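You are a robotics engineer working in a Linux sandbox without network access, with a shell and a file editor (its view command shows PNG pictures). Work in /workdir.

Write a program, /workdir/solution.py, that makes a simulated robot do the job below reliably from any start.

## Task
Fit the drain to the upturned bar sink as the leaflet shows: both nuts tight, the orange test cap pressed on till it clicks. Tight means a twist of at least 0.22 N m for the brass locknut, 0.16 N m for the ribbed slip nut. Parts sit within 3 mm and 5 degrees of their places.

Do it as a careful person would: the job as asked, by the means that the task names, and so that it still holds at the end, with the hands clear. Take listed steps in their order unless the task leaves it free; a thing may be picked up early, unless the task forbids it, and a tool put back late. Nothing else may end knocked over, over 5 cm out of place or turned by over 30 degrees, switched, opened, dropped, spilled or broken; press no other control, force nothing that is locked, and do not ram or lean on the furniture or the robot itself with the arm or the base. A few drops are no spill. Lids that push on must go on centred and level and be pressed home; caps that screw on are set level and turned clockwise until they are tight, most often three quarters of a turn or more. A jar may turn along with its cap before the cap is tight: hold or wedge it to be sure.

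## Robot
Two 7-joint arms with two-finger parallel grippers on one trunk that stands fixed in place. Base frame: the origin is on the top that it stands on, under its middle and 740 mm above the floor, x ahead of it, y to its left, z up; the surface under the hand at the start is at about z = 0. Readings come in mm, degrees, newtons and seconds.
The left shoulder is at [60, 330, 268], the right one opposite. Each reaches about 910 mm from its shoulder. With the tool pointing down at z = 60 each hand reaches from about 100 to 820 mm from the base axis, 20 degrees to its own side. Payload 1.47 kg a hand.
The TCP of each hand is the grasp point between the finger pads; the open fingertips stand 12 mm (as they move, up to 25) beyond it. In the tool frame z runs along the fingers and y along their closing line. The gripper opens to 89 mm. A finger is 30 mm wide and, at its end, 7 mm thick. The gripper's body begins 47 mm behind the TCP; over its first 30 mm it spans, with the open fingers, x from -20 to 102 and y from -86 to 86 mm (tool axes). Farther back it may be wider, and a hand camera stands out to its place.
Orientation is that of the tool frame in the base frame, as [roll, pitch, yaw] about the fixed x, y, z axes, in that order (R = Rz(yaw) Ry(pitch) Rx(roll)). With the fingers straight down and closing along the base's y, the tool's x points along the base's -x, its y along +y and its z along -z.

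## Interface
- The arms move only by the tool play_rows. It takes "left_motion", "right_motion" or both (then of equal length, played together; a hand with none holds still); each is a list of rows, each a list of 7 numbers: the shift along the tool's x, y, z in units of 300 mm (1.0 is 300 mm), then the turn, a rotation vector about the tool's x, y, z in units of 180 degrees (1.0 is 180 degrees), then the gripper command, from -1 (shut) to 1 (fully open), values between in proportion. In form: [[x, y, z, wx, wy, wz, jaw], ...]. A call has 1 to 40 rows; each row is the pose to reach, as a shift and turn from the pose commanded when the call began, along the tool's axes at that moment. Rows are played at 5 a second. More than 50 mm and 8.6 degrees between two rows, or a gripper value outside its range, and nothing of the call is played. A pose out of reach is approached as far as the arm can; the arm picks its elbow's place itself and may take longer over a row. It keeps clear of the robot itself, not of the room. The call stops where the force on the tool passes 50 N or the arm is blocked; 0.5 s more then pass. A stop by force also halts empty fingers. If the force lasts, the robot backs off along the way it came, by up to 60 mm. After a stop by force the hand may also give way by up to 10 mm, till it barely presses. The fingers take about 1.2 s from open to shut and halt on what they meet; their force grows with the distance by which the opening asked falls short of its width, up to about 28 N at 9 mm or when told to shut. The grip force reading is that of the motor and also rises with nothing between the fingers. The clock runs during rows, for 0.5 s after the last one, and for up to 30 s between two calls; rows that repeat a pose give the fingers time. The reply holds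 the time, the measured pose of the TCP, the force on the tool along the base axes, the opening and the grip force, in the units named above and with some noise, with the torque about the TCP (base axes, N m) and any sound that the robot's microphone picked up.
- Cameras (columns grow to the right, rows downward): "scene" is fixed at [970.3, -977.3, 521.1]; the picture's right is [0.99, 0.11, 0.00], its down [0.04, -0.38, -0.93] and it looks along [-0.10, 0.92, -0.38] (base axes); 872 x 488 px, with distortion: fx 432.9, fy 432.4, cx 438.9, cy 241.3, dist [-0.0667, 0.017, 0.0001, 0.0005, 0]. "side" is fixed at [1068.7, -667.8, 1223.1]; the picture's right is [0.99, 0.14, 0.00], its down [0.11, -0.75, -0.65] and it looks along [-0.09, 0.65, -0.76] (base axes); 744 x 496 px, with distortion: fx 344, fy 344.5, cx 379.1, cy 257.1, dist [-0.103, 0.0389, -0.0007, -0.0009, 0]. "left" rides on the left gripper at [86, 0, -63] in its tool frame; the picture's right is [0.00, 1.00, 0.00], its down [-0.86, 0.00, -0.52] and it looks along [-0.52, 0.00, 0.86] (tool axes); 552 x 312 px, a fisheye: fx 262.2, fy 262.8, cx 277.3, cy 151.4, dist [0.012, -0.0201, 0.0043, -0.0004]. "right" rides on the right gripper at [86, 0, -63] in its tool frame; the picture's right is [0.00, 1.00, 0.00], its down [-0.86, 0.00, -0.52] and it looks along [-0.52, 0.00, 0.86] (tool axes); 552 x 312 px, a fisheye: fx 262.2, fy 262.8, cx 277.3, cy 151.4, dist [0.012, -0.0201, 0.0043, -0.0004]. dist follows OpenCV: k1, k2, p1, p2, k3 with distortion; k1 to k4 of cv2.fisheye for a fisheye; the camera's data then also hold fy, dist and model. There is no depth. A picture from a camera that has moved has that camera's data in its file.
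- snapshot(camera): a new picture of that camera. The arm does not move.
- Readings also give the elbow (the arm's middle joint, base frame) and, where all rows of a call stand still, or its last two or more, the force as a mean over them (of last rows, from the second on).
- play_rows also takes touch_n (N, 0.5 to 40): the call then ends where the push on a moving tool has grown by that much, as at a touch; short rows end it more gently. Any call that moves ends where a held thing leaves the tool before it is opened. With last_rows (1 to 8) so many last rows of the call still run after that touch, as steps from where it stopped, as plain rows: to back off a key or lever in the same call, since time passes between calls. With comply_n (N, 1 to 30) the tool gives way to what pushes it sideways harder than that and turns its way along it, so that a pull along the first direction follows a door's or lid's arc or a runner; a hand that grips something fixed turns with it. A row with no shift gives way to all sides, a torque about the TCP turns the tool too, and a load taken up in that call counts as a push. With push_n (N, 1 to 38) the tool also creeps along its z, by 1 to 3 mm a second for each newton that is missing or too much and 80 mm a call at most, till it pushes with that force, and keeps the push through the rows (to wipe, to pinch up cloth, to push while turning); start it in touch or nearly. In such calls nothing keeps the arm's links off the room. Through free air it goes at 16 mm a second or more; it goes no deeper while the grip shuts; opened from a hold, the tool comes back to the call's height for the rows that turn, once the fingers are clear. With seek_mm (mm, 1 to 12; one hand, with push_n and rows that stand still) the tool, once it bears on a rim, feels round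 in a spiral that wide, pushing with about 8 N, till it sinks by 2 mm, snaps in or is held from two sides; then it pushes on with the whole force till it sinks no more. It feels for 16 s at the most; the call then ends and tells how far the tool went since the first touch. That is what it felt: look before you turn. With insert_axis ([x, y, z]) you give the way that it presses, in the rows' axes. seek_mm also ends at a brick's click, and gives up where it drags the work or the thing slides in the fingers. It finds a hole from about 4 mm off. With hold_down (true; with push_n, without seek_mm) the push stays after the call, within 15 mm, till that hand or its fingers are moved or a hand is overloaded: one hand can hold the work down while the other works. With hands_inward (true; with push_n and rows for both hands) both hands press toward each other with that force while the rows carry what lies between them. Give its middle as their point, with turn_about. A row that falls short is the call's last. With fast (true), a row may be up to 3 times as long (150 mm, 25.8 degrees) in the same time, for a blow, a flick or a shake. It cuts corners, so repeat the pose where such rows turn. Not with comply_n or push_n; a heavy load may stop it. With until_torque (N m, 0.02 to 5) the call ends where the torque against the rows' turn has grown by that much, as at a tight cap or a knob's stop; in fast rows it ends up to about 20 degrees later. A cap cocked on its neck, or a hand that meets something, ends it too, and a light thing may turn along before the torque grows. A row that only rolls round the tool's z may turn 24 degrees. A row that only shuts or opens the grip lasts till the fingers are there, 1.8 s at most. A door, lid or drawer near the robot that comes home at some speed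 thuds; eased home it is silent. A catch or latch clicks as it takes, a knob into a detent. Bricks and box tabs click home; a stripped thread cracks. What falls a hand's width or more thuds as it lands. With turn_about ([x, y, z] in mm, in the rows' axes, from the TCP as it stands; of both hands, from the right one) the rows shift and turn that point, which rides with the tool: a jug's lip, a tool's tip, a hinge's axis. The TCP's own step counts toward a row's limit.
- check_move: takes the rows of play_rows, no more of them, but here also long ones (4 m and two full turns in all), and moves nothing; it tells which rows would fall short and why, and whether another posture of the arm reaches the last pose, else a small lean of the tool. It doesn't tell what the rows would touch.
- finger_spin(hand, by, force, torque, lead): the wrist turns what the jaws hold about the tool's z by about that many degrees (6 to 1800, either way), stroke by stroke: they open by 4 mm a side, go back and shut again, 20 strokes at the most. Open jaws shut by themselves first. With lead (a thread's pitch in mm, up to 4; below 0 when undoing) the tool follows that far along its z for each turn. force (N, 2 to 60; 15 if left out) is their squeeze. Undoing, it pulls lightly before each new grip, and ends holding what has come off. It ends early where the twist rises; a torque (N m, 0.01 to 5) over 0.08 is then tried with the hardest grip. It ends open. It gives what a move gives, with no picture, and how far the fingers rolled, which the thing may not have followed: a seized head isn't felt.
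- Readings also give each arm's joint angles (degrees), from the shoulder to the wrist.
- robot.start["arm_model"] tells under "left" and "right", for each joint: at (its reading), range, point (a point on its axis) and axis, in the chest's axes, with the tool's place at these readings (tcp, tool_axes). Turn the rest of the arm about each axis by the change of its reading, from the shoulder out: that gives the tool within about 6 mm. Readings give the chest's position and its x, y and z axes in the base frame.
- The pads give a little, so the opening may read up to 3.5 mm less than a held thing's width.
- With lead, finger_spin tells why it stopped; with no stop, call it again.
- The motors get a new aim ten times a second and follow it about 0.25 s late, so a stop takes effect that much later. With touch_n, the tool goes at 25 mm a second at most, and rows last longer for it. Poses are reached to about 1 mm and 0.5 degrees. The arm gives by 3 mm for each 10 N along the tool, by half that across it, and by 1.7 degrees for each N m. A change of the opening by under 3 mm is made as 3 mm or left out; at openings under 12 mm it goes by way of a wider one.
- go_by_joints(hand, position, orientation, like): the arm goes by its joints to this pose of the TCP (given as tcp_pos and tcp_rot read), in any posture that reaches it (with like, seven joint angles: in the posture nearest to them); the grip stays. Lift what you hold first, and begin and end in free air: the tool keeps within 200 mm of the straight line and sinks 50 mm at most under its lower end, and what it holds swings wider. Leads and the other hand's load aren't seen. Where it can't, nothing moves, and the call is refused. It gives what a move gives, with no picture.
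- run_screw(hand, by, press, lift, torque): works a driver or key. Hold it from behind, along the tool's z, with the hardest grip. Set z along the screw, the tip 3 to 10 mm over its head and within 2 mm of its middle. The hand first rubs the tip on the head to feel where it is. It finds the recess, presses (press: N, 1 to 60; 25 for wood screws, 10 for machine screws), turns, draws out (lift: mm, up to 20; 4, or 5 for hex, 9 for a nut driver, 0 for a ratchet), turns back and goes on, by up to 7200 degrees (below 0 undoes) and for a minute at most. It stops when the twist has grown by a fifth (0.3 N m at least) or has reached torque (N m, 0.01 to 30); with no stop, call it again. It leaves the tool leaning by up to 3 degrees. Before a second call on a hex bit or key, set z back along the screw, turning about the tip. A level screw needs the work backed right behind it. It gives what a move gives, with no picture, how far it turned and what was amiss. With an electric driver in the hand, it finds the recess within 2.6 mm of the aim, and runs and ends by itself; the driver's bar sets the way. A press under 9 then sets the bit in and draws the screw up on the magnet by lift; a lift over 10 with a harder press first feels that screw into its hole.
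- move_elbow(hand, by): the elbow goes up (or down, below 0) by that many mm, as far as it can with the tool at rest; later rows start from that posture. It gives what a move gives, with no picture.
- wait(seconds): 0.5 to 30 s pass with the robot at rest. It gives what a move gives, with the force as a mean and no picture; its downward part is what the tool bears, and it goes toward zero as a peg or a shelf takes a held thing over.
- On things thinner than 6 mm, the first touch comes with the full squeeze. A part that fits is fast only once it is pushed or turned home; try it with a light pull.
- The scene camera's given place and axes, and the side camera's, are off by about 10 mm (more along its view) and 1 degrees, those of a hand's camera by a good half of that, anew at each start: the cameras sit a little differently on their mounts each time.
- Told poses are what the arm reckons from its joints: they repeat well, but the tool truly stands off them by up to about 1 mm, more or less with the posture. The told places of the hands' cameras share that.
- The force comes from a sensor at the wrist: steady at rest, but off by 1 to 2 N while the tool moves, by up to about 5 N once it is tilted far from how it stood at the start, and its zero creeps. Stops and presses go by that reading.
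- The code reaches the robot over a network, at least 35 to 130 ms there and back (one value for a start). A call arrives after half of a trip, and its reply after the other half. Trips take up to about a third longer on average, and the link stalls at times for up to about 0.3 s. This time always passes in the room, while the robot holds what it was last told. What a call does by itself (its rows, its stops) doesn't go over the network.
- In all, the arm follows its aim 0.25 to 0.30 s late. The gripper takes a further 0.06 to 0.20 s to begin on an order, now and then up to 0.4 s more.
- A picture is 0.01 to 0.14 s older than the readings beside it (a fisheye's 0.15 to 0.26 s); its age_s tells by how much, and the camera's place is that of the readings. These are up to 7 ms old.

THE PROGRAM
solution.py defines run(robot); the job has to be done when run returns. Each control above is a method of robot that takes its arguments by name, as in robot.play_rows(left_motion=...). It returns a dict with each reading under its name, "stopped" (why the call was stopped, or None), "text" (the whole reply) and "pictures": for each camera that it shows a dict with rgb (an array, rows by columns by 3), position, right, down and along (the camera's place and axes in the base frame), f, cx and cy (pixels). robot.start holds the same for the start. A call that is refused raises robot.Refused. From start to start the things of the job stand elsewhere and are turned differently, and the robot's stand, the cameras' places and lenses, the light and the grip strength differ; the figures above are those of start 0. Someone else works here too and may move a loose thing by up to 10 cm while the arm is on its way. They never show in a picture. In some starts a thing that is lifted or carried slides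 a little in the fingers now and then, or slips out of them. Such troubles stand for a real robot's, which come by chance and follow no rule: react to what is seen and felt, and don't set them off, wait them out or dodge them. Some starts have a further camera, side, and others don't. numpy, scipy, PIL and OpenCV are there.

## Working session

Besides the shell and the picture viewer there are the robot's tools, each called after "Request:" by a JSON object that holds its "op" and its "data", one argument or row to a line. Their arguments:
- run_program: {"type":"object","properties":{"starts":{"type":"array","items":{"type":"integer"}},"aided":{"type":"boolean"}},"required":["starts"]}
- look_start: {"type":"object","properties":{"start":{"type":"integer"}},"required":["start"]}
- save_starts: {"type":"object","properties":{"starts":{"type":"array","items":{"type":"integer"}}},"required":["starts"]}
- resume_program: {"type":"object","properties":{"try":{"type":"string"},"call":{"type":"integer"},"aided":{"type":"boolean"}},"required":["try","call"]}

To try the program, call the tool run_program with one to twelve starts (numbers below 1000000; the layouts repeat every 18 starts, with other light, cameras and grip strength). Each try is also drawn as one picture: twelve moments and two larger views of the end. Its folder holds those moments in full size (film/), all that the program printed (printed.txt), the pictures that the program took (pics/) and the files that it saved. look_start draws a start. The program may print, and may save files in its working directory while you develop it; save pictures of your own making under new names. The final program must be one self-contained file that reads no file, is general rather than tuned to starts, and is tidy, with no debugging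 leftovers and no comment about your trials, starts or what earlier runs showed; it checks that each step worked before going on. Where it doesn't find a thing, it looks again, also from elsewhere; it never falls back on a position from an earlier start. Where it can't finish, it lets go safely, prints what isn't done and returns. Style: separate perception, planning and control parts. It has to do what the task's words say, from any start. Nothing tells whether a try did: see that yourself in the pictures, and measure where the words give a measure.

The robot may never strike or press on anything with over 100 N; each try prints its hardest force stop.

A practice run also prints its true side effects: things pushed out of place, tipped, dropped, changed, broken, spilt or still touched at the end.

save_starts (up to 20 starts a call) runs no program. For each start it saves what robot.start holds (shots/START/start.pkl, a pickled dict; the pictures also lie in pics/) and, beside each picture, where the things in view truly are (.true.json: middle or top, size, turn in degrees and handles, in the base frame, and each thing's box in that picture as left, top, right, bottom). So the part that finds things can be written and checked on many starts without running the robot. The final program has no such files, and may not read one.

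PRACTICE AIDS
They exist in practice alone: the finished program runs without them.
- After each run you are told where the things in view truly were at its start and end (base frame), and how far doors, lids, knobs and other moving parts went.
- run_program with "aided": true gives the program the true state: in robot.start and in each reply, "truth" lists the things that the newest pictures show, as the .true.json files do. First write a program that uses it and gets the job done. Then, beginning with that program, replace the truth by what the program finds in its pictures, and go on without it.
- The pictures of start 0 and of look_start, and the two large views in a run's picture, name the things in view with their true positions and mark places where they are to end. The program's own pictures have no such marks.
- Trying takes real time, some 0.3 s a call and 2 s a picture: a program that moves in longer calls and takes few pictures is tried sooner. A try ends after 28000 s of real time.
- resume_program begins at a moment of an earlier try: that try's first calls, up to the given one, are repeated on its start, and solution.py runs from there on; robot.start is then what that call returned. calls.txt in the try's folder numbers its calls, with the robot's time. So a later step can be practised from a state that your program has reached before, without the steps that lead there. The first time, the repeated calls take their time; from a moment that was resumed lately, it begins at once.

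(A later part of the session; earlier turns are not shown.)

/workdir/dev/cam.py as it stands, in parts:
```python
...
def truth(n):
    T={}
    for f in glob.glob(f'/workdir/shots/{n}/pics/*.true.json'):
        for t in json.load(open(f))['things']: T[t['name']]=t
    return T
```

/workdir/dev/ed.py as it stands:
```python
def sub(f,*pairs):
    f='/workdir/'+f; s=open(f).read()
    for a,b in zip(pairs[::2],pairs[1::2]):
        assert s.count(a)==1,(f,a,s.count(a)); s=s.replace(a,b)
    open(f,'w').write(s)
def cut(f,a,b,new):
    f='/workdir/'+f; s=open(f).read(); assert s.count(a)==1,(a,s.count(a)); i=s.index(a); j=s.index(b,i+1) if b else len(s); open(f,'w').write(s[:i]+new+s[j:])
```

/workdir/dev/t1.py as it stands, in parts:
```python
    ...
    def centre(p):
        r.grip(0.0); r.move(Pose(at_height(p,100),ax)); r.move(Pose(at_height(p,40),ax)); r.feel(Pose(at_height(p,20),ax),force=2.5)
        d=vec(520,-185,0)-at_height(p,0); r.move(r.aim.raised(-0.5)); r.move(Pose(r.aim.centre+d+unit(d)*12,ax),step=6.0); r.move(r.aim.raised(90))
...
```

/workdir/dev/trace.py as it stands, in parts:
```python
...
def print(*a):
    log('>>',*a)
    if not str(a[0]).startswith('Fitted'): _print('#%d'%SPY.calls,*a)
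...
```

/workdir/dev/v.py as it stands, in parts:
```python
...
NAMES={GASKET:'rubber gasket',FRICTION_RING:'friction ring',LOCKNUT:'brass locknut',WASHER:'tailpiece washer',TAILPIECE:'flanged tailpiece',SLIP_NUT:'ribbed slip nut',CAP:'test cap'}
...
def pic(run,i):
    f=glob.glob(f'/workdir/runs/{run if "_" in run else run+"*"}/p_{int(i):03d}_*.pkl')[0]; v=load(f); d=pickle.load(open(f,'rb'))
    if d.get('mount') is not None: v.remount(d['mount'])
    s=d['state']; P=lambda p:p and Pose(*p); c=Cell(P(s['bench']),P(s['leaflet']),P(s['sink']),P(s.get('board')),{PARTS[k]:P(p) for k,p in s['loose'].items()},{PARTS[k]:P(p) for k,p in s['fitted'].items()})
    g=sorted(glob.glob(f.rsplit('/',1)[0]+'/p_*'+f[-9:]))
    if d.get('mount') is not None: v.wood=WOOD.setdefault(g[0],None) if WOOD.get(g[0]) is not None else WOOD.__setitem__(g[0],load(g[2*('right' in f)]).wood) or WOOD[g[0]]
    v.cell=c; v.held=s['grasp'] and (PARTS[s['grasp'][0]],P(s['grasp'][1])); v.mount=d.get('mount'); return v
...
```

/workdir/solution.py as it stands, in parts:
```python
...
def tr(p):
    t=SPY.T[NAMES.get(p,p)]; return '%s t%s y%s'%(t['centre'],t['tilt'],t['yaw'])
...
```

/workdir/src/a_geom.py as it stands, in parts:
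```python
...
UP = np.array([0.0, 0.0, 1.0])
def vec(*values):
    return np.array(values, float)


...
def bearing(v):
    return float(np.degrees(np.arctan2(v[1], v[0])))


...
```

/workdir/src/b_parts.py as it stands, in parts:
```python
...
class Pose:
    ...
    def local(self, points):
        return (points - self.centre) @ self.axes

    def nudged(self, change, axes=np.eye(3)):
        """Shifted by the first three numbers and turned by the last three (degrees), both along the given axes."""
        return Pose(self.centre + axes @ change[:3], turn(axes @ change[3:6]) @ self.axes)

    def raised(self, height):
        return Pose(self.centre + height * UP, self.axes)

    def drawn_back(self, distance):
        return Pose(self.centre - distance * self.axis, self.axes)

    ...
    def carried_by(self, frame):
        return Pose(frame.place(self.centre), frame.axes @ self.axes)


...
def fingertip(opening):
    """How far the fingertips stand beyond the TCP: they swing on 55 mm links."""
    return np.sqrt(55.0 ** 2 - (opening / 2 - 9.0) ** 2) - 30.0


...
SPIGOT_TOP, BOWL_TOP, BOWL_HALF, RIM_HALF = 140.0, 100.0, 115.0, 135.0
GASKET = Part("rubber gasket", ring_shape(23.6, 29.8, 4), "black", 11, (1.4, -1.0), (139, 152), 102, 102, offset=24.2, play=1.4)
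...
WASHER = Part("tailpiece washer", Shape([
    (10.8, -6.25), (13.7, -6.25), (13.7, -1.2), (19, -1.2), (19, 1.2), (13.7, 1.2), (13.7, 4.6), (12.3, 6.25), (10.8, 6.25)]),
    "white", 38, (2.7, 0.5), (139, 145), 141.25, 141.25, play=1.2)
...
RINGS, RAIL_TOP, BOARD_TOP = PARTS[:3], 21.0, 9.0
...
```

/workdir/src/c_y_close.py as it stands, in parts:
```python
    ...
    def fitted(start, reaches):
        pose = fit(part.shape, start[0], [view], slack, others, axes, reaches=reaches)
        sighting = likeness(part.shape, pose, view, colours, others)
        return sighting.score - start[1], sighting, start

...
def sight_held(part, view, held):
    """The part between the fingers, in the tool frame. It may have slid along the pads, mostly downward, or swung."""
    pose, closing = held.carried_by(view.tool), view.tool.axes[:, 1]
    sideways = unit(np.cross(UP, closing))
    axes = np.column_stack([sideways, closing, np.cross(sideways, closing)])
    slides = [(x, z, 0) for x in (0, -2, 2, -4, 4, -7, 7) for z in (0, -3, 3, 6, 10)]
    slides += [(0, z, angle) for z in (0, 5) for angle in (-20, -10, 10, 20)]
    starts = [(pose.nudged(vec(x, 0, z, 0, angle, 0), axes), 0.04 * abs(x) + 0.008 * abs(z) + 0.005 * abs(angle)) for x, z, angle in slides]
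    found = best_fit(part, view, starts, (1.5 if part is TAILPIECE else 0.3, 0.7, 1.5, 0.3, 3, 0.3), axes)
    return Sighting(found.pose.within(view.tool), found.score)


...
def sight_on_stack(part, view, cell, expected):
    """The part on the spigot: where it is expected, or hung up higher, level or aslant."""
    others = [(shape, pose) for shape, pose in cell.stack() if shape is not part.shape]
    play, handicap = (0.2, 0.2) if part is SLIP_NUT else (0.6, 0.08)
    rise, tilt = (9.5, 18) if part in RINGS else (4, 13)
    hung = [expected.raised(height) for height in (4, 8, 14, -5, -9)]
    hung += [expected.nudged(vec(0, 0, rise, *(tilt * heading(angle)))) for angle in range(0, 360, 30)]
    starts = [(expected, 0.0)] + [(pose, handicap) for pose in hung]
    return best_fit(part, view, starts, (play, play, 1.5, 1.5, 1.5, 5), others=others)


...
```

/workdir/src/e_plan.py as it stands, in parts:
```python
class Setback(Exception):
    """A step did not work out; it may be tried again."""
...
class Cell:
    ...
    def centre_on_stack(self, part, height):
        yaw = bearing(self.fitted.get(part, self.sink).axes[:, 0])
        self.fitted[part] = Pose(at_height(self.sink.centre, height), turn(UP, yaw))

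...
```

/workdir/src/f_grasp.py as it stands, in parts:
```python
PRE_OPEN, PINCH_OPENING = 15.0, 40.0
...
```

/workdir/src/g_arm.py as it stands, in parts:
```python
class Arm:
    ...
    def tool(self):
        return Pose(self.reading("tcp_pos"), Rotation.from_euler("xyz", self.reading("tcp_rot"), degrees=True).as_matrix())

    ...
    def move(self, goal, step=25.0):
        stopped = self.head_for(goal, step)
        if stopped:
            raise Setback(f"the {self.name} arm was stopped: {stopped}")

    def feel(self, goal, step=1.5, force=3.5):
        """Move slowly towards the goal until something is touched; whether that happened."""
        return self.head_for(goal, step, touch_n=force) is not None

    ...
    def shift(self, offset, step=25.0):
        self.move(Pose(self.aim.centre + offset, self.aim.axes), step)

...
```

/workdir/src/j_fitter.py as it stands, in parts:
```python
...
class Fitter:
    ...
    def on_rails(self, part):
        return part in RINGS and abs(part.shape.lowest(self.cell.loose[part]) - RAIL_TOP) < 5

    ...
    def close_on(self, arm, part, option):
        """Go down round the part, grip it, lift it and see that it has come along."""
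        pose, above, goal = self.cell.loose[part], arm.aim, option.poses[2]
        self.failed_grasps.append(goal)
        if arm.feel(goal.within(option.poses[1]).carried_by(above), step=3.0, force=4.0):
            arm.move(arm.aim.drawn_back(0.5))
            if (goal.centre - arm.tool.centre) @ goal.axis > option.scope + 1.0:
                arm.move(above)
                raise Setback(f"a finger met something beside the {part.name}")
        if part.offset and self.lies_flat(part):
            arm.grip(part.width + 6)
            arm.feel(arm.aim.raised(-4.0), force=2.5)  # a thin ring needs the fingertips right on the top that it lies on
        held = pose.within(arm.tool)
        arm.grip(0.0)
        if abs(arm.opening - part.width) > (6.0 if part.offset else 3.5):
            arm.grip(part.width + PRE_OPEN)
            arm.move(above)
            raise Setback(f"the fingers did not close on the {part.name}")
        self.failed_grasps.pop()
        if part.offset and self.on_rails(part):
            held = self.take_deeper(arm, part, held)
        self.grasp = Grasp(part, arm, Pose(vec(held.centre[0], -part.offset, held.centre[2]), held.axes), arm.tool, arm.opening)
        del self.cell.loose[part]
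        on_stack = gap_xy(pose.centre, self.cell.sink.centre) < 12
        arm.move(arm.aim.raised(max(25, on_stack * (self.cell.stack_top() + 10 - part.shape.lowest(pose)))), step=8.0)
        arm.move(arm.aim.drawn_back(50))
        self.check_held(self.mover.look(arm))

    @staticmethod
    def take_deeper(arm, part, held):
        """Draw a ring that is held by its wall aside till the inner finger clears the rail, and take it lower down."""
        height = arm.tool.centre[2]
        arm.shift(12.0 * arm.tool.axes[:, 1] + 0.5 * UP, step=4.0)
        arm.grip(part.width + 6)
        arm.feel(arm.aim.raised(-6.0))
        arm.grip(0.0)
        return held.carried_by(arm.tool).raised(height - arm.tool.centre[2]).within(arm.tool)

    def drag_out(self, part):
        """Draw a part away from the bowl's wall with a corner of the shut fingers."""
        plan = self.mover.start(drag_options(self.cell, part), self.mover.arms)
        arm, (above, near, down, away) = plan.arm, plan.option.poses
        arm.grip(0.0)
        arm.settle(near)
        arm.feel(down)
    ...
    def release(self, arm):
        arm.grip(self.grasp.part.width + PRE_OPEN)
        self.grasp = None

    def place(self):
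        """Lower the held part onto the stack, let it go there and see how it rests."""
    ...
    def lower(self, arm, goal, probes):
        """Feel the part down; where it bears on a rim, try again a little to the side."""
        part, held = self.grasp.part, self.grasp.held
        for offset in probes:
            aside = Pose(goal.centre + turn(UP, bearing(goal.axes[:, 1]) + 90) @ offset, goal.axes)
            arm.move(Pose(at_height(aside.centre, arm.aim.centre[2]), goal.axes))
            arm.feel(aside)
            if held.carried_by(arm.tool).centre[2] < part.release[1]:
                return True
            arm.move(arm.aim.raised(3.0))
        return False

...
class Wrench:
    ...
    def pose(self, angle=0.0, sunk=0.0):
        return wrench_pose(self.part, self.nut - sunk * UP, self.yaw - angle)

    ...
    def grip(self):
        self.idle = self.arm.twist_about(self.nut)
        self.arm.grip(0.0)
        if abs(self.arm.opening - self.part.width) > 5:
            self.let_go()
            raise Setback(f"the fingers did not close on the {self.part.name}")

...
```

```bash
cd /workdir; cat > /tmp/e3.py <<'EOF'
exec(open('/workdir/dev/ed.py').read())
sub('src/c_y_close.py',
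'''    rise, tilt = (9.5, 18) if part in RINGS else (4, 13)
''','''    slants = ((9.5, 18), (130 - expected.centre[2], 36)) if part in RINGS else ((4, 13),)
''',
'''for angle in range(0, 360, 30)]
    starts = [(expected''','''for rise, tilt in slants for angle in range(0, 360, 30)]
    starts = [(expected''',
'''    slides = [(x, z, 0) for x in (0, -2, 2, -4, 4, -7, 7) for z in (0, -3, 3, 6, 10)]
    slides += [(0, z, angle) for z in (0, 5) for angle in (-20, -10, 10, 20)]
    starts = [(pose.nudged(vec(x, 0, z, 0, angle, 0), axes), 0.04 * abs(x) + 0.008 * abs(z) + 0.005 * abs(angle)) for x, z, angle in slides]
''','''    slides = [(x, z, 0) for x in (0, -2, 2, -4, 4, -7, 7, -11, 11) for z in (0, -3, 3, -6, 6, 10)]
    slides += [(x, z, angle) for x, z in ((0, 0), (0, 5), (-9, 4), (9, 4)) for angle in (-20, -10, 10, 20)]
    starts = [(pose.nudged(vec(x, 0, z, 0, angle, 0), axes), min(0.04 * abs(x), 0.2) + 0.008 * abs(z) + 0.005 * abs(angle))
              for x, z, angle in slides]
''','''It may have slid along the pads, mostly downward, or swung.''','''It may have slid along the pads, or swung.''')
sub('src/j_fitter.py',
'''        arm.shift(12.0 * arm''','''        arm.shift(14.0 * arm''',
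'''        arm.grip(0.0)
        if abs(arm.opening - part.width) > (6.0 if part.offset else 3.5):
            arm.grip(part.width + PRE_OPEN)
            arm.move(above)
            raise Setback(f"the fingers did not close on the {part.name}")
        self.failed_grasps.pop()
        if part.offset and self.on_rails(part):
            held = self.take_deeper(arm, part, held)
''','''        self.shut_on(arm, part)
        if part.offset and self.on_rails(part):
            held = self.take_deeper(arm, part, held)
        self.failed_grasps.pop()
''',
'''    @staticmethod
    def take_deeper(arm, part, held):''','''    @staticmethod
    def shut_on(arm, part):
        arm.grip(0.0)
        if abs(arm.opening - part.width) > (6.0 if part.offset else 3.5):
            arm.grip(part.width + PRE_OPEN)
            arm.move(arm.aim.drawn_back(50))
            raise Setback(f"the fingers did not close on the {part.name}")

    def take_deeper(self, arm, part, held):''',
'''        arm.feel(arm.aim.raised(-6.0))
        arm.grip(0.0)
''','''        arm.feel(arm.aim.raised(-6.0))
        self.shut_on(arm, part)
''',
'''            if held.carried_by(arm.tool).centre[2] < part.release[1]:
                return True
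''','''            on_tips = part is WASHER and arm.tool.place(fingertip(part.width) * UP)[2] < SPIGOT_TOP + 2.2
            if on_tips or held.carried_by(arm.tool).centre[2] < part.release[1]:
                return True
''')
EOF
python /tmp/e3.py; cat > /tmp/a.py <<'EOF'
exec(open('/workdir/dev/v.py').read())
np.set_printoptions(precision=1,suppress=True,linewidth=200)
for i in (29,30,31):
    v=pic('050_start117',i); c=v.cell; c.centre_on_stack(GASKET,102); s=sight_on_stack(GASKET,v,c,c.fitted[GASKET]); print(i,s.pose.centre,s.pose.tilt,bearing(s.pose.axis),s.score,v.truth['rubber gasket']['centre'])
for r,i in (('050_start117',28),('050_start116',34),('050_start116',39),('037_start105',37),('037_start105',45),('037_start95',51),('050_start119',47),('050_start111',38),('033_start57',48),('033_start57',55)):
    v=pic(r,i); p,h=v.held; t=time.time(); s=sight_held(p,v,h); tr=v.truth[NAMES[p]]; print(r,i,p.name,s.pose.centre,'err',s.pose.centre-v.tool.local(vec(*tr['centre'])),'%.0f/%.0f'%(s.pose.carried_by(v.tool).tilt,tr['tilt']),'%.2f %.0fs'%(s.score,time.time()-t))
EOF
python /tmp/a.py;  awk '{n=substr($1,2)+0} n>=360 && n<=720' runs/050_start119/log.txt | grep  "start \|sight_held\|>>\|sight_stack" | cut -c1-175 | head -24
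```

```text
29 [497.4  29.9 128.8] 35.38451545114376 145.77312383993348 1.0999157848922085 [494.0, 35.0, 131.0]
30 [497.3  30.4 101. ] 0.42131805707252357 15.210680084139115 0.9376623490499478 [494.0, 35.0, 131.0]
31 [495.8  31.1 131.6] 36.612345376678505 147.4753093717262 0.9906809619664283 [494.0, 35.0, 131.0]
050_start117 28 rubber gasket [ -7.4 -22.8  28. ] err [ 4.9  2.9 -1.5] 3/19 1.19 1s
050_start116 34 tailpiece washer [ 0.3 -0.5 16.3] err [-2.1  0.3  1.8] 1/0 1.42 1s
050_start116 39 tailpiece washer [ 1.  -0.4 10.4] err [-2.  -0.2  1.9] 1/1 1.28 1s
037_start105 37 tailpiece washer [ 0.3  0.2 13.8] err [ 1.  -0.   0.3] 0/1 1.43 1s
037_start105 45 tailpiece washer [-1.   0.6  9.9] err [-1.   0.4  0.9] 1/3 1.43 1s
037_start95 51 test cap [-0.5  1.2 11. ] err [-0.1  1.6  2. ] 0/1 1.71 1s
050_start119 47 tailpiece [-5.   0.3 32.9] err [-1.5  0.2  2.5] 20/21 1.53 1s
050_start111 38 tailpiece [17.3  0.1 27.3] err [-2.5 -0.1  2.2] 15/10 1.49 1s
033_start57 48 tailpiece [19.  -0.8 24.1] err [-3.3 -1.3  0.7] 93/92 1.58 1s
033_start57 55 slip nut [ 0. -0. 17.] err [-1.2 -0.4  2.4] 1/1 1.50 1s
#362 p41 554s >> Setback: the tailpiece is no longer where it was.
#371 p41 574s start right c31/25 q[ 51  46  18  56 -16  56   7] [435.5 335.4 256.7] t156.0 y60 [4s]
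#378 p42 588s start left c25/22 q[-128  -18  108  116   29   81   21] [443.8 343.5  71.6] t157.1 y54 
#406 p46 623s sight_held tailpiece from [ 0.5 -0.  30.3] ax-0.1 to [-0.5 -0.1 32. ] t179.9 y54 s=1.65 ax0.1 | err [-1.7 -0.3  2. ] t0 
#425 p46 652s start left c57/0 q[-166  -12 -156   96   -5   74  -51] [492.3  18.4 209.5] t179.9 y-90 [6s]
#427 p47 653s sight_held tailpiece from [-0.5 -0.1 32. ] ax0.1 to [-0.3 -0.4 30.7] t160.5 y55 s=0.99 ax19.0 | err [ 3.2 -0.5  0.3] t21 
#427 p47 653s sight_stack [492.3  19.  140. ] t0.0 y74 s=0.55| err [-0.7  0.   0. ] t0 y72.0 
#435 p48 663s sight_held tailpiece from [-0.5 -0.1 32. ] ax0.1 to [-0.4 -0.5 30.7] t160.5 y55 s=1.00 ax19.1 | err [ 2.5 -0.1  0.2] t21 
#452 p49 681s sight_held tailpiece from [-0.5 -0.1 32. ] ax0.1 to [-0.1 -0.4 30.5] t160.4 y55 s=1.00 ax19.1 | err [ 3.1 -0.3 -0.2] t21 
#469 p50 700s sight_held tailpiece from [-0.5 -0.1 32. ] ax0.1 to [-0.3 -0.3 30.4] t160.4 y55 s=1.00 ax19.1 | err [ 3.6 -0.5  0.5] t21 
#495 p51 727s sight_held tailpiece from [-0.5 -0.1 32. ] ax0.1 to [-0.5 -0.6 30.8] t160.4 y55 s=0.99 ax19.1 | err [ 2.4 -0.4  0.2] t21 
#495 p51 727s >> Setback: the tailpiece did not go on.
#497 p51 731s start left c18/0 q[-166  -12 -156   96   -5   74    9] [492.7  18.7 209.5] t179.9 y-30 
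#499 p52 732s sight_held tailpiece from [-0.5 -0.1 32. ] ax0.1 to [ 0.3 -0.4 30.1] t159.5 y55 s=0.87 ax20.0 | err [ 3.2 -0.2 -0.6] t21 
#499 p52 732s sight_stack [491.8  19.2 140. ] t0.0 y74 s=0.52| err [-1.2  0.2  0. ] t0 y72.0 
#510 p53 744s sight_held tailpiece from [-0.5 -0.1 32. ] ax0.1 to [ 0.6 -0.4 30. ] t159.4 y55 s=0.89 ax20.0 | err [ 3.3 -0.3 -0.3] t21 
#524 p54 760s sight_held tailpiece from [-0.5 -0.1 32. ] ax0.1 to [ 0.1  0.1 30.1] t159.3 y55 s=0.91 ax20.2 | err [ 2.8 -0.1 -0.1] t21 
#541 p55 778s sight_held tailpiece from [-0.5 -0.1 32. ] ax0.1 to [ 0.5 -0.3 29.8] t159.5 y55 s=0.86 ax20.0 | err [ 3.4  0.1 -0.7] t21 
#567 p56 805s sight_held tailpiece from [-0.5 -0.1 32. ] ax0.1 to [-0.9 -0.6 30.7] t160.6 y55 s=0.95 ax18.9 | err [ 2.2 -1.   0.5] t21 
#567 p56 805s >> Setback: the tailpiece did not go on.
#567 p56 805s >> The hands could not be put away: no safe way there was found.
#581 p56 834s start right c3/0 q[ 97  13 -62  77  -3  77  37] [508.6  19.2 463.1] t156.0 y0 [4s]
#584 p57 838s start right c4/0 q[ 74  16 -55  70  35  90 -65] [491.8  36.  463.1] t156.0 y90 
#587 p58 842s start right c2/0 q[ 75  30 -53  81  24  81  22] [527.4  18.5 273.8] t180.0 y0 
```

```bash
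cd /workdir; ls; ls src dev dev/bak; wc -l src/*
```

```text
dev
log.txt
pics
runs
shots
solution.py
src
start0
dev:
aid.py
aid2.py
arm.py
b1.py
b2.py
b3.py
b4.py
b5.py
b6.py
b7.py
b8.py
ba.py
bak
base.py
calls.py
cam.py
cont.py
cont.sh
drops.py
ed.py
f1.py
f2.py
f3.py
f4.py
f5.py
f6.py
f7.py
fake.py
g1.py
g2.py
g3.py
g4.py
g5.py
g6.py
g7.py
g8.py
gbj.py
h1.py
h2.py
h3.py
h4.py
h5.py
h6.py
h7.py
lib.py
mk.sh
mont.py
mount_l0.npy
mount_r0.npy
mounts.pkl
mp.py
mq.py
ov_arm.py
res.py
slides.py
sum.py
t1.py
t2.py
t3.py
t4.py
trace.py
v.py
v1.py
v2.py
x1.py
x2.py
x3.py
x4.py
x5.py
x5lib.py
x6.py
x7.py
x8.py
x9.py

dev/bak:
src_027
src_ctx11a
src_ctx7
src_ctx8a
src_ctx9a

src:
a_geom.py
b_parts.py
c_view.py
c_workplace.py
c_x_find.py
c_y_close.py
d_kin.py
e_plan.py
f_grasp.py
g_arm.py
h_mover.py
i_scout.py
j_fitter.py
k_job.py
    61 src/a_geom.py
   277 src/b_parts.py
   191 src/c_view.py
    97 src/c_workplace.py
   123 src/c_x_find.py
   107 src/c_y_close.py
   265 src/d_kin.py
   220 src/e_plan.py
   232 src/f_grasp.py
   110 src/g_arm.py
   128 src/h_mover.py
   163 src/i_scout.py
   408 src/j_fitter.py
   106 src/k_job.py
  2488 total
```

```bash
cd /workdir; cp -r src dev/bak/src_ctx12a; cat src/d_kin.py src/e_plan.py
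```

```text
# Capsules round the right arm's links at zero joint angles: link, two ends (from the shoulder), radius.
LINK_CAPSULES = [
    (0, (0, 30, 0), (0, 85, 0), 48), (1, (0, 85, 0), (0, 85, 85), 47), (1, (0, 85, 85), (0, 0, 110), 48),
    (1, (0, 0, 110), (0, 0, 200), 46), (2, (0, 0, 200), (52, 0, 293), 46), (2, (5, 45, 282), (5, 45, 288), 51),
    (2, (52, 0, 293), (52, -75, 293), 45),
    (3, (52, -75, 293), (-15, -75, 360), 43), (3, (-15, -75, 360), (-25, 0, 385), 43),
    (3, (-25, 0, 385), (-25, 0, 476), 42), (4, (-25, 0, 476), (-25, -55, 570), 41),
    (4, (-25, -55, 570), (-25, -55, 635), 41), (5, (-25, 0, 635), (-101, 0, 635), 41),
    (5, (-101, 0, 635), (-101, 0, 732), 41)]
# Capsules round the hand in the tool frame: body, knuckles, camera, its bracket, the box opposite.
HAND_CAPSULES = [
    ((0, 0, -150), (0, 0, -88), 42), ((0, -68, -62), (0, 68, -62), 19), ((88, -12, -66), (88, 12, -66), 20),
    ((40, 0, -100), (85, 0, -75), 15), ((-45, 0, -105), (-45, 0, -85), 22)]
# Capsules round the open fingers and what they may hold; these count only on the way through free air.
FINGER_CAPSULES = [((0, -55, -45), (0, -48, 8), 16), ((0, 55, -45), (0, 48, 8), 16), ((0, 0, 10), (0, 0, 30), 32)]
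JOINT_MARGIN = 9.0
JOINT_SWEEP = vec(1, 1, 0.8, 0.8, 0.4, 0.4, 0.2)


def balls_along(a, b, radius):
    return np.linspace(a, b, int(np.linalg.norm(np.subtract(b, a)) / (0.7 * radius)) + 2)


class Kinematics:
    """One arm's chain of joints and the spheres that enclose it; postures are rows of seven angles."""

    def __init__(self, start, hand):
        model = start["arm_model"][hand]
        origin, chest = np.array(start["chest position"], float), np.array(start["chest axes"], float).T
        self.points = np.array(model["point"], float) @ chest.T + origin
        self.axes = unit(np.array(model["axis"], float)) @ chest.T
        self.limits = np.array(model["range"], float) + vec(JOINT_MARGIN, -JOINT_MARGIN)
        rot, shift = (a[0] for a in self.frames(-np.array([model["at"]], float)))
        self.points = np.einsum("jab,jb->ja", rot, self.points) + shift
        self.axes = np.einsum("jab,jb->ja", rot, self.axes)
        self.tcp = rot[6] @ (chest @ model["tcp"] + origin) + shift[6]
        self.tool = Rotation.from_matrix(rot[6] @ chest @ np.array(model["tool_axes"], float).T).as_matrix()
        self.shoulder = self.points[0]
        mirror = vec(1, 1 if hand == "right" else -1, 1)
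        self.capsules = [(link, self.shoulder + mirror * a, self.shoulder + mirror * b, r) for link, a, b, r in LINK_CAPSULES]
        self.capsules += [(6, self.tcp + self.tool @ a, self.tcp + self.tool @ b, r) for a, b, r in HAND_CAPSULES + FINGER_CAPSULES]
        balls = [(link, centre, r) for link, a, b, r in self.capsules for centre in balls_along(a, b, r)]
        self.ball_link, self.ball_centre, self.ball_radius = (np.array(column) for column in zip(*balls))
        self.finger_ball_count = sum(len(balls_along(*capsule)) for capsule in FINGER_CAPSULES)
        self.column = Block.capsule(at_height(self.shoulder, 0), self.shoulder, 55)

    def frames(self, postures):
        count = len(postures)
        rot, shift = np.empty((count, 7, 3, 3)), np.empty((count, 7, 3))
        r, s = np.tile(np.eye(3), (count, 1, 1)), np.zeros((count, 3))
        for j in range(7):
            k = np.cross(np.eye(3), self.axes[j])
            angle = np.radians(postures[:, j])[:, None, None]
            step = np.eye(3) + np.sin(angle) * k + (1 - np.cos(angle)) * (k @ k)
            s = s + np.einsum("nab,nb->na", r, self.points[j] - step @ self.points[j])
            r = r @ step
            rot[:, j], shift[:, j] = r, s
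        return rot, shift

    def pose(self, posture):
        rot, shift = self.frames(np.atleast_2d(posture))
        return Pose(rot[0, 6] @ self.tcp + shift[0, 6], rot[0, 6] @ self.tool)

    def step_to(self, postures, tool):
        """One least-motion step of each posture towards a tool pose, and the error (mm) before it."""
        rot, shift = self.frames(postures)
        tcp = rot[:, 6] @ self.tcp + shift[:, 6]
        error = np.hstack([(tool.centre - tcp) / 1000, np.radians(turn_between(rot[:, 6] @ self.tool, tool.axes))])
        axes = np.einsum("njab,jb->nja", rot, self.axes)
        levers = (tcp[:, None] - np.einsum("njab,jb->nja", rot, self.points) - shift) / 1000
        jacobian = np.concatenate([np.cross(axes, levers), axes], axis=2)
        gram = np.swapaxes(jacobian, 1, 2) @ jacobian + 1e-5 * np.eye(6)
        step = np.degrees((jacobian @ np.linalg.solve(gram, error[..., None]))[..., 0])
        step /= np.maximum(np.abs(step).max(axis=1, keepdims=True) / 25.0, 1.0)
        return postures + step, np.linalg.norm(error * vec(1000, 1000, 1000, 200, 200, 200), axis=1)

    def in_range(self, postures):
        return np.all((postures > self.limits[:, 0]) & (postures < self.limits[:, 1]), axis=-1)

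    def may_reach(self, tool):
        return np.linalg.norm(tool.centre - 269 * tool.axis - self.shoulder) < 725

    def postures_for(self, tool):
        """A spread of elbow-up postures that all put the tool at this pose."""
        sign = self.axes[0, 2]
        aim = bearing(tool.centre - 269 * tool.axis - self.shoulder)
        wrist = wrap(sign * (aim - bearing(np.cross(tool.axes[:, 1], -UP))))
        seeds = np.array([(first, lean, wrap(sign * aim - first), 110, 0, 70, wrist)
                          for first in range(-165, 166, 15) for lean in (-45, -15, 15, 45)], float)
        for _ in range(14):
            seeds, error = self.step_to(seeds, tool)
        seeds = wrap(seeds)
        seeds = seeds[(error < 0.5) & self.in_range(seeds) & (seeds[:, 3] > 30) & (np.abs(seeds[:, 4]) < 120)]
        return seeds[np.unique(np.round(seeds[:, :3] / 7), axis=0, return_index=True)[1]]

    def follow(self, postures, start, end):
        """The postures (steps by starts by joints) that rows between two poses lead through, and which arrive."""
        trail, good = [], np.ones(len(postures), bool)
        for tool in poses_between(start, end, 25, 10):
            for _ in range(3):
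                postures, error = self.step_to(postures, tool)
            good &= (error < 1.0) & np.all((postures > self.limits[:, 0] - 4) & (postures < self.limits[:, 1] + 4), axis=1)
            trail.append(postures)
        return np.array(trail), good

    def trail(self, postures, poses):
        """The same for straight moves from the first of the poses through the others, the starts included."""
        trail, good = postures[None], np.ones(len(postures), bool)
        for start, end in zip(poses, poses[1:]):
            more, arrived = self.follow(trail[-1], start, end)
            trail, good = np.concatenate([trail, more]), good & arrived
        return trail, good

    def least_gaps(self, trail, blocks):
        return self.clearance(trail.reshape(-1, 7), blocks, fingers=False).reshape(len(trail), -1).min(axis=0)

    def swings(self, posture, way, step=9.0, count=6):
        """The posture and those that the elbow swings through, one way or the other, with the tool at rest."""
        tool, postures, direction = self.pose(posture), [posture], vec(way, 0, -way, 0, 0, 0, 0)
        for _ in range(count):
            moved = postures[-1][None] + step * direction / np.abs(direction).max()
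            for _ in range(4):
                moved = self.step_to(moved, tool)[0]
            direction = moved[0] - postures[-1]
            postures.append(moved[0])
        return np.array(postures)

    def balls(self, postures):
        rot, shift = self.frames(postures)
        return np.einsum("nsab,sb->nsa", rot[:, self.ball_link], self.ball_centre) + shift[:, self.ball_link]

    def blocks(self, posture, margin=15.0):
        """This arm as obstacles for the other one."""
        rot, shift = (a[0] for a in self.frames(np.array([posture], float)))
        return [self.column] + [Block.capsule(rot[j] @ a + shift[j], rot[j] @ b + shift[j], r + margin)
                                for j, a, b, r in self.capsules]

    def gaps(self, postures, blocks, fingers=True):
        """For each posture, its gap to the arm's own base and to each of the blocks."""
        used = slice(None if fingers else -self.finger_ball_count)
        balls, radii, links = self.balls(postures)[:, used], self.ball_radius[used], self.ball_link[used]
        low, high = balls.min(axis=0), balls.max(axis=0)
        gaps = np.full((len(postures), len(blocks) + 1), 100.0)
        for i, block in enumerate(blocks):
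            extent = np.abs(block.axes) @ block.half + block.radius + 100.0
            close = np.all((block.centre + extent > low) & (block.centre - extent < high), axis=1)
            if close.any():
                gaps[:, i] = (block.distance(balls[:, close]) - radii[close]).min(axis=1)
        far, near = links >= 4, links <= 1
        squares = np.sum(balls ** 2, axis=2)
        own = np.sqrt(squares[:, far, None] + squares[:, None, near] - 2 * balls[:, far] @ np.swapaxes(balls[:, near], 1, 2))
        own = np.minimum((own - radii[near]).min(axis=2), self.column.distance(balls[:, far])) - radii[far] - 10.0
        gaps[:, -1] = own.min(axis=1)
        return np.minimum(gaps, 100.0)

    def shoulder_room(self, start, blocks):
        """A test for postures: whether the upper arm can get to them from the start without squeezing past a block."""
        def cell_of(postures):
            return tuple(np.round((postures[..., :2] + (180, 120)) / 3).astype(int).T)

        balls, radii = self.upper_arm
        free = np.min([(block.distance(balls) - radii).min(axis=1) for block in blocks], axis=0).reshape(121, 81) > 13
        nearest = ndimage.distance_transform_edt(~free, return_distances=False, return_indices=True)
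        regions = ndimage.label(free)[0]
        own = regions == regions[tuple(nearest[(slice(None), *cell_of(start))])]
        return lambda postures: own[cell_of(postures)]

    @cached_property
    def upper_arm(self):
        """Centres and radii of the upper arm's spheres, for the first two joints in steps of three degrees."""
        postures = np.array([(first, second, 0, 0, 0, 0, 0) for first in range(-180, 181, 3) for second in range(-120, 121, 3)], float)
        return self.balls(postures)[:, self.ball_link <= 1], self.ball_radius[self.ball_link <= 1]

    def clearance(self, postures, blocks, fingers=True):
        return self.gaps(postures, blocks, fingers).min(axis=1)


def poses_between(start, end, step, degrees):
    """Evenly spaced tool poses after `start` up to `end`, on a straight line."""
    change = np.concatenate([end.centre - start.centre, turn_between(start.axes, end.axes)])
    count = int(max(np.linalg.norm(change[:3]) / step, np.linalg.norm(change[3:]) / degrees)) + 1
    return [start.nudged(change * (i + 1) / count) for i in range(count)]


def joint_line(a, b):
    return a + (b - a) * np.linspace(0, 1, int(np.abs(b - a).max() / 2.5) + 2)[:, None]


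def find_route(kin, start, goal, blocks, margin, tries=1500):
    """Postures from start to goal whose joint-space segments keep the margin, or None (RRT-connect)."""
    ends = np.array([start, goal])
    allowance = np.minimum(kin.clearance(ends, blocks) - 1.0, margin)

    def clear_count(line):
        away = np.abs(line[:, None] - ends).max(axis=2)
        need = np.minimum((allowance + 0.6 * np.maximum(away - 3.0, 0.0)).min(axis=1), margin)
        bad = np.flatnonzero(kin.clearance(line, blocks) < need)
        return bad[0] if len(bad) else len(line)

    def is_clear(a, b):
        line = joint_line(a, b)
        return clear_count(line) == len(line)

    def grow(tree, target):
        nodes = np.array([node for node, _ in tree])
        parent = int(np.argmin(((nodes - target) ** 2) @ vec(4, 4, 2, 2, 0.5, 0.5, 0.1)))
        line = joint_line(nodes[parent], target)
        count = clear_count(line)
        if count < len(line) and count < 4:
            return None
        tree.append((line[-1] if count == len(line) else line[count - 2], parent))
        return count == len(line)

    def trace(tree):
        index, nodes = len(tree) - 1, []
        while index is not None:
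            node, index = tree[index]
            nodes.append(node)
        return nodes

    if is_clear(start, goal):
        return [goal]
    random = np.random.default_rng(1)
    trees = [(start, None)], [(goal, None)]
    for attempt in range(tries):
        first, second = trees[attempt % 2], trees[1 - attempt % 2]
        seed = first[random.integers(len(first))][0] if random.random() < 0.6 else start + (goal - start) * random.random()
        target = np.clip(seed + random.normal(size=7) * vec(30, 18, 35, 20, 20, 20, 20), *kin.limits.T)
        if grow(first, target) is not None and grow(second, first[-1][0]):
            route = trace(trees[0])[::-1] + trace(trees[1])[1:]
            break
    else:
        return None
    for _ in range(120):
        if len(route) < 3:
            break
        i, j = np.sort(random.choice(len(route) - 1, 2, replace=False))
        a, b = (route[k] + (route[k + 1] - route[k]) * random.random() for k in (i, j))
        if is_clear(a, b):
            route = route[:i + 1] + [a, b] + route[j + 1:]
    short, i = [], 0
    while i < len(route) - 1:
        i = next(j for j in range(len(route) - 1, i, -1) if j == i + 1 or is_clear(route[i], route[j]))
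        short.append(route[i])
    return short


def evenly_spaced(route, count):
    lengths = np.concatenate([[0], np.cumsum(np.linalg.norm(np.diff(route, axis=0) * JOINT_SWEEP, axis=1) + 1e-6)])
    return np.column_stack([np.interp(np.linspace(0, lengths[-1], count), lengths, joint) for joint in np.transpose(route)])


def widen(kin, route, blocks, count=33, rounds=120):
    """The route, pushed away from the blocks like an elastic band."""
    route = evenly_spaced(route, count)
    smoothing = np.linalg.inv(np.eye(count - 2) * 5 - 2 * np.eye(count - 2, k=1) - 2 * np.eye(count - 2, k=-1))
    for pace in np.linspace(2.0, 0.2, rounds):
        probes = route[1:-1, None] + np.vstack([np.zeros(7), 0.3 * np.eye(7)])
        gaps = kin.gaps(probes.reshape(-1, 7), blocks).reshape(count - 2, 8, -1)
        urge = np.exp(-np.maximum(gaps[:, :1], 5.0) / 9.0)
        push = np.sum((gaps[:, 1:] - gaps[:, :1]) / 0.3 * urge, axis=2) + 0.02 * np.diff(route, 2, axis=0)
        step = smoothing @ push / JOINT_SWEEP
        route[1:-1] = np.clip(route[1:-1] + pace * step / max(np.abs(step).max(), 0.2), *kin.limits.T)
        route = evenly_spaced(route, count)
    return route


class Setback(Exception):
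    """A step did not work out; it may be tried again."""


class NoWay(Setback):
    """No safe way was found to make a move, and it was not made."""


def leaflet_face(leaflet):
    """Frame at the middle of the leaflet's top edge: y along that edge, z down the slope."""
    down = unit(vec(LEAFLET_FRONT - LEAFLET_BACK, 0, -LEAFLET_HEIGHT))
    return Pose(vec(LEAFLET_BACK, 0, LEAFLET_HEIGHT), frame_on(down)).carried_by(leaflet)


@dataclass
class Cell:
    """What has been seen of the workplace."""
    bench: Pose = None    # front left corner of the top; x points out at the front
    leaflet: Pose = None  # middle of its footprint; x points the way it faces
    sink: Pose = None     # middle of the spigot's top
    board: Pose = None    # middle of the footprint of the board with the two pegs
    loose: dict = field(default_factory=dict)
    fitted: dict = field(default_factory=dict)
    unhooked: bool = False
    rail_passed: bool = False

    def stack(self):
        """The spigot and what is on it, as (shape, pose), lowest first."""
        return [(SPIGOT, self.sink)] + [(part.shape, pose) for part, pose in self.fitted.items()]

    def stack_top(self):
        return max(pose.centre[2] + shape.high for shape, pose in self.stack())

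    def centre_on_stack(self, part, height):
        yaw = bearing(self.fitted.get(part, self.sink).axes[:, 0])
        self.fitted[part] = Pose(at_height(self.sink.centre, height), turn(UP, yaw))

    def rests_well(self, part):
        """Whether the part lies level round the spigot, no higher than it does when let go there."""
        pose = self.fitted[part]
        return part.seat - 2.8 < pose.centre[2] < part.rest + 2.8 and pose.tilt < 6 and gap_xy(pose.centre, self.sink.centre) < 3

    def is_seated(self, part):
        return self.rests_well(part) and self.fitted[part].centre[2] < part.seat + 2.8

    def rail(self, rise=0.0):
        """The rod that stands out from the stud behind the bench; with `rise`, also the air above it."""
        return Block(self.bench.place(vec(-700, -330, 458 + rise / 2)), vec(0, 190, rise / 2), self.bench.axes, 10.0)

    def room_blocks(self):
        blocks = [Block.capsule((-30, 0, 80), (-175, 0, 700), 32)]
        if self.bench is not None:
            stud = Block(self.bench.place(vec(-690, 342, 500)), vec(50, 490, 1000), self.bench.axes)
            lamp = Block(self.bench.place(vec(-1085, -328, 400)), vec(90, 120, 400), self.bench.axes)
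            blocks += [self.rail(300.0 * self.rail_passed), stud, lamp]
        return blocks

    def leaflet_blocks(self):
        if self.leaflet is None:
            return [Block(vec(200, 15, 0), vec(100, 285, LEAFLET_HEIGHT + 5))]
        face, length = leaflet_face(self.leaflet), np.hypot(LEAFLET_FRONT - LEAFLET_BACK, LEAFLET_HEIGHT)
        return [Block(face.place(vec(0, 0, length / 2)), vec(3, LEAFLET_HALF, length / 2), face.axes),
                Block(face.centre, vec(0, LEAFLET_HALF, 0), face.axes, 15.0),
                Block(self.leaflet.place(vec(-35, 0, 50)), vec(60, LEAFLET_HALF, 50), self.leaflet.axes)]

    def bowl(self, margin=0.0):
        half = vec(BOWL_HALF - 20, BOWL_HALF - 20, BOWL_TOP - 20)
        return Block(at_height(self.sink.centre, 0), half, self.sink.axes, 20.0 + margin)

    def screens(self):
        """The big things that hide the bench top."""
        return [self.rim(10), self.bowl(), *self.leaflet_blocks()]

    def solid_blocks(self, leaflet=True):
        """What the arms keep off at all times. The hand works close to bench and bowl, so these are drawn small."""
        work = [] if self.sink is None else [Block(vec(0, 0, -20), vec(2000, 2000, 10)), self.bowl(-10)]
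        return self.room_blocks() + work + (self.leaflet_blocks() if leaflet else [])

    def part_blocks(self, but=None):
        pegs = [] if self.board is None else [Block(self.board.place(peg), PEG_HALF, cylinder=True) for peg in PEGS]
        return pegs + [part.shape.bounds(pose) for part, pose in self.loose.items() if part != but]

    def board_blocks(self):
        return [] if self.board is None else [Block(self.board.centre, BOARD_HALF, self.board.axes)]

    def tops(self):
        """The bench and the board on it, which loose parts lie on."""
        return [Block(vec(0, 0, -50), vec(2000, 2000, 50)), *self.board_blocks()]

    def rim(self, height):
        return Block(at_height(self.sink.centre, 0), vec(RIM_HALF, RIM_HALF, height), self.sink.axes)

    def is_free(self, points, margin):
        """Whether the points lie on the bare bench top, this far from its edges and from all that stands on it."""
        local = self.bench.local(points)[..., :2]
        on_bench = np.all((local < -2 * margin) & (local > 2 * margin - vec(BENCH_DEPTH, BENCH_WIDTH)))
        blocks = [self.rim(BOWL_TOP), *self.board_blocks(), *self.part_blocks(), *self.leaflet_blocks()]
        return on_bench and all(block.distance(points).min() > margin for block in blocks)

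    def move_sink(self, pose):
        self.fitted = {part: at.within(self.sink).carried_by(pose) for part, at in self.fitted.items()}
        self.sink = pose

    def air_blocks(self):
        """What is kept clear of on the way from one place to another."""
        if self.sink is None:
            return [Block(np.zeros(3), vec(2000, 2000, 150))]
        column = Block.capsule(at_height(self.sink.centre, 0), at_height(self.sink.centre, self.stack_top() - 20), 30)
        return [Block(np.zeros(3), vec(2000, 2000, 45)), self.bowl(15), column] + self.part_blocks()


def hand_gap(tool, opening, blocks):
    """Smallest gap between the hand, with the fingers this far open, and the blocks."""
    centres, radii = finger_balls(opening)
    for a, b, radius in HAND_CAPSULES:
        balls = balls_along(a, b, radius)
        centres, radii = np.vstack([centres, balls]), np.append(radii, [radius] * len(balls))
    return min((block.distance(tool.place(centres)) - radii).min() for block in blocks)


@dataclass
class Option:
    """One way to do a step: the first pose is reached through free air, the others by straight moves."""
    cost: float
    poses: list
    scope: float = 0.0  # of a grasp: mm that the hand may stop short; of a wrench: degrees in a stroke


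@dataclass
class Plan:
    cost: float
    arm: object
    posture: np.ndarray
    option: Option


class Planner:
    """Chooses arm, posture and route so that nothing but the fingers comes near anything."""
    SAFE_GAP, GOOD_GAP = 12.0, 40.0

    def __init__(self, cell, arms):
        self.cell, self.arms = cell, arms

    def other(self, arm):
        return next(other for other in self.arms if other is not arm)

    def blocks_for(self, arm, leaflet=True):
        other = self.other(arm)
        return self.cell.solid_blocks(leaflet) + other.kin.blocks(other.posture)

    @staticmethod
    def gaps_along(arm, postures, poses, blocks):
        """For each posture at the first pose: the arm's least gap on straight moves through the rest."""
        trail, good = arm.kin.trail(postures, poses)
        return np.where(good, arm.kin.least_gaps(trail, blocks), -100.0)

    def rate(self, arm, option, blocks, in_room):
        """The best posture for an option, as a plan, or None."""
        kin, other = arm.kin, self.other(arm)
        if not all(kin.may_reach(pose) for pose in option.poses):
            return None
        postures = kin.postures_for(option.poses[0])
        if len(postures):
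            postures = postures[(kin.clearance(postures, blocks) > self.SAFE_GAP) & in_room(postures)]
        if not len(postures):
            return None
        trail, good = kin.trail(postures, option.poses)
        gaps = kin.least_gaps(trail, blocks)
        good &= gaps > self.SAFE_GAP
        if not good.any():
            return None
        postures, trail, gaps = postures[good], trail[:, good], gaps[good]
        ways = np.linspace(arm.posture, postures, 10)[1:-1]
        way_gaps = kin.clearance(ways.reshape(-1, 7), blocks).reshape(len(ways), -1).min(axis=0)
        costs = (option.cost + 0.6 * np.maximum(self.GOOD_GAP - gaps, 0) + np.clip(15 - way_gaps, 0, 30)
                 + 1.2 * np.maximum(self.GOOD_GAP - kin.least_gaps(trail, self.cell.room_blocks()), 0)
                 + np.clip(30 - kin.least_gaps(trail, other.kin.blocks(other.posture)[:11]), 0, 60)
                 + 0.1 * np.maximum(50 - postures[:, 3], 0) + 0.03 * np.abs(postures[:, 4])
                 + np.abs(postures - arm.posture) @ vec(0.03, 0.03, 0.02, 0.0, 0.02, 0.0, 0.01))
        return Plan(costs.min(), arm, postures[np.argmin(costs)], option)

    def elbow_swing(self, arm, poses):
        """Postures that take the elbow away, with the tool at rest, where straight moves would bring it near the rod."""
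        kin, rod, blocks, poses = arm.kin, [self.cell.rail()], self.blocks_for(arm), [arm.tool, *poses]
        now = self.gaps_along(arm, arm.posture[None], poses, rod)[0]
        if now > self.SAFE_GAP + 4 or now == -100.0:
            return []
        best, least = (now + 4, []), min(self.SAFE_GAP, self.gaps_along(arm, arm.posture[None], poses, blocks)[0] - 1)
        for way in (-1, 1):
            swing = kin.swings(arm.posture, way)
            free = np.logical_and.accumulate((kin.clearance(swing, blocks, fingers=False) > least) & kin.in_range(swing))
            free &= self.gaps_along(arm, swing, poses, blocks) > least
            gains = np.where(free, np.minimum(self.gaps_along(arm, swing, poses, rod), 32) - np.arange(len(swing)), -100.0)
            best = max(best, (gains.max(), swing[1:np.argmax(gains) + 1]), key=lambda found: found[0])
        return best[1]

    def plans(self, options, arms, leaflet=True, keep_off=()):
        """Yields workable plans, the best first. An arm that is in the way is expected to make room."""
        blocks, found = self.cell.solid_blocks(leaflet) + list(keep_off), []
        fixed = self.cell.room_blocks() + self.cell.leaflet_blocks()
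        rooms = [arm.kin.shoulder_room(arm.posture, fixed) for arm in arms]
        for option in sorted(options, key=lambda option: option.cost):
            while found and found[-1].cost < option.cost + 3.0:
                yield found.pop()
            rated = [self.rate(arm, option, blocks + [self.other(arm).kin.column], room) for arm, room in zip(arms, rooms)]
            found = sorted(found + [plan for plan in rated if plan], key=lambda plan: -plan.cost)
        yield from reversed(found)

    def least_cost(self, options, arms):
        return next((plan.cost for plan in self.plans(options, arms)), np.inf)

    def route(self, arm, posture):
        blocks = self.blocks_for(arm) + self.cell.air_blocks()
        for margin, tries in ((30, 150), (20, 400), (12, 800), (7, 1500)):
            route = find_route(arm.kin, arm.posture, posture, blocks, margin, tries)
            if route:
                return route
        raise NoWay("no route was found")
```

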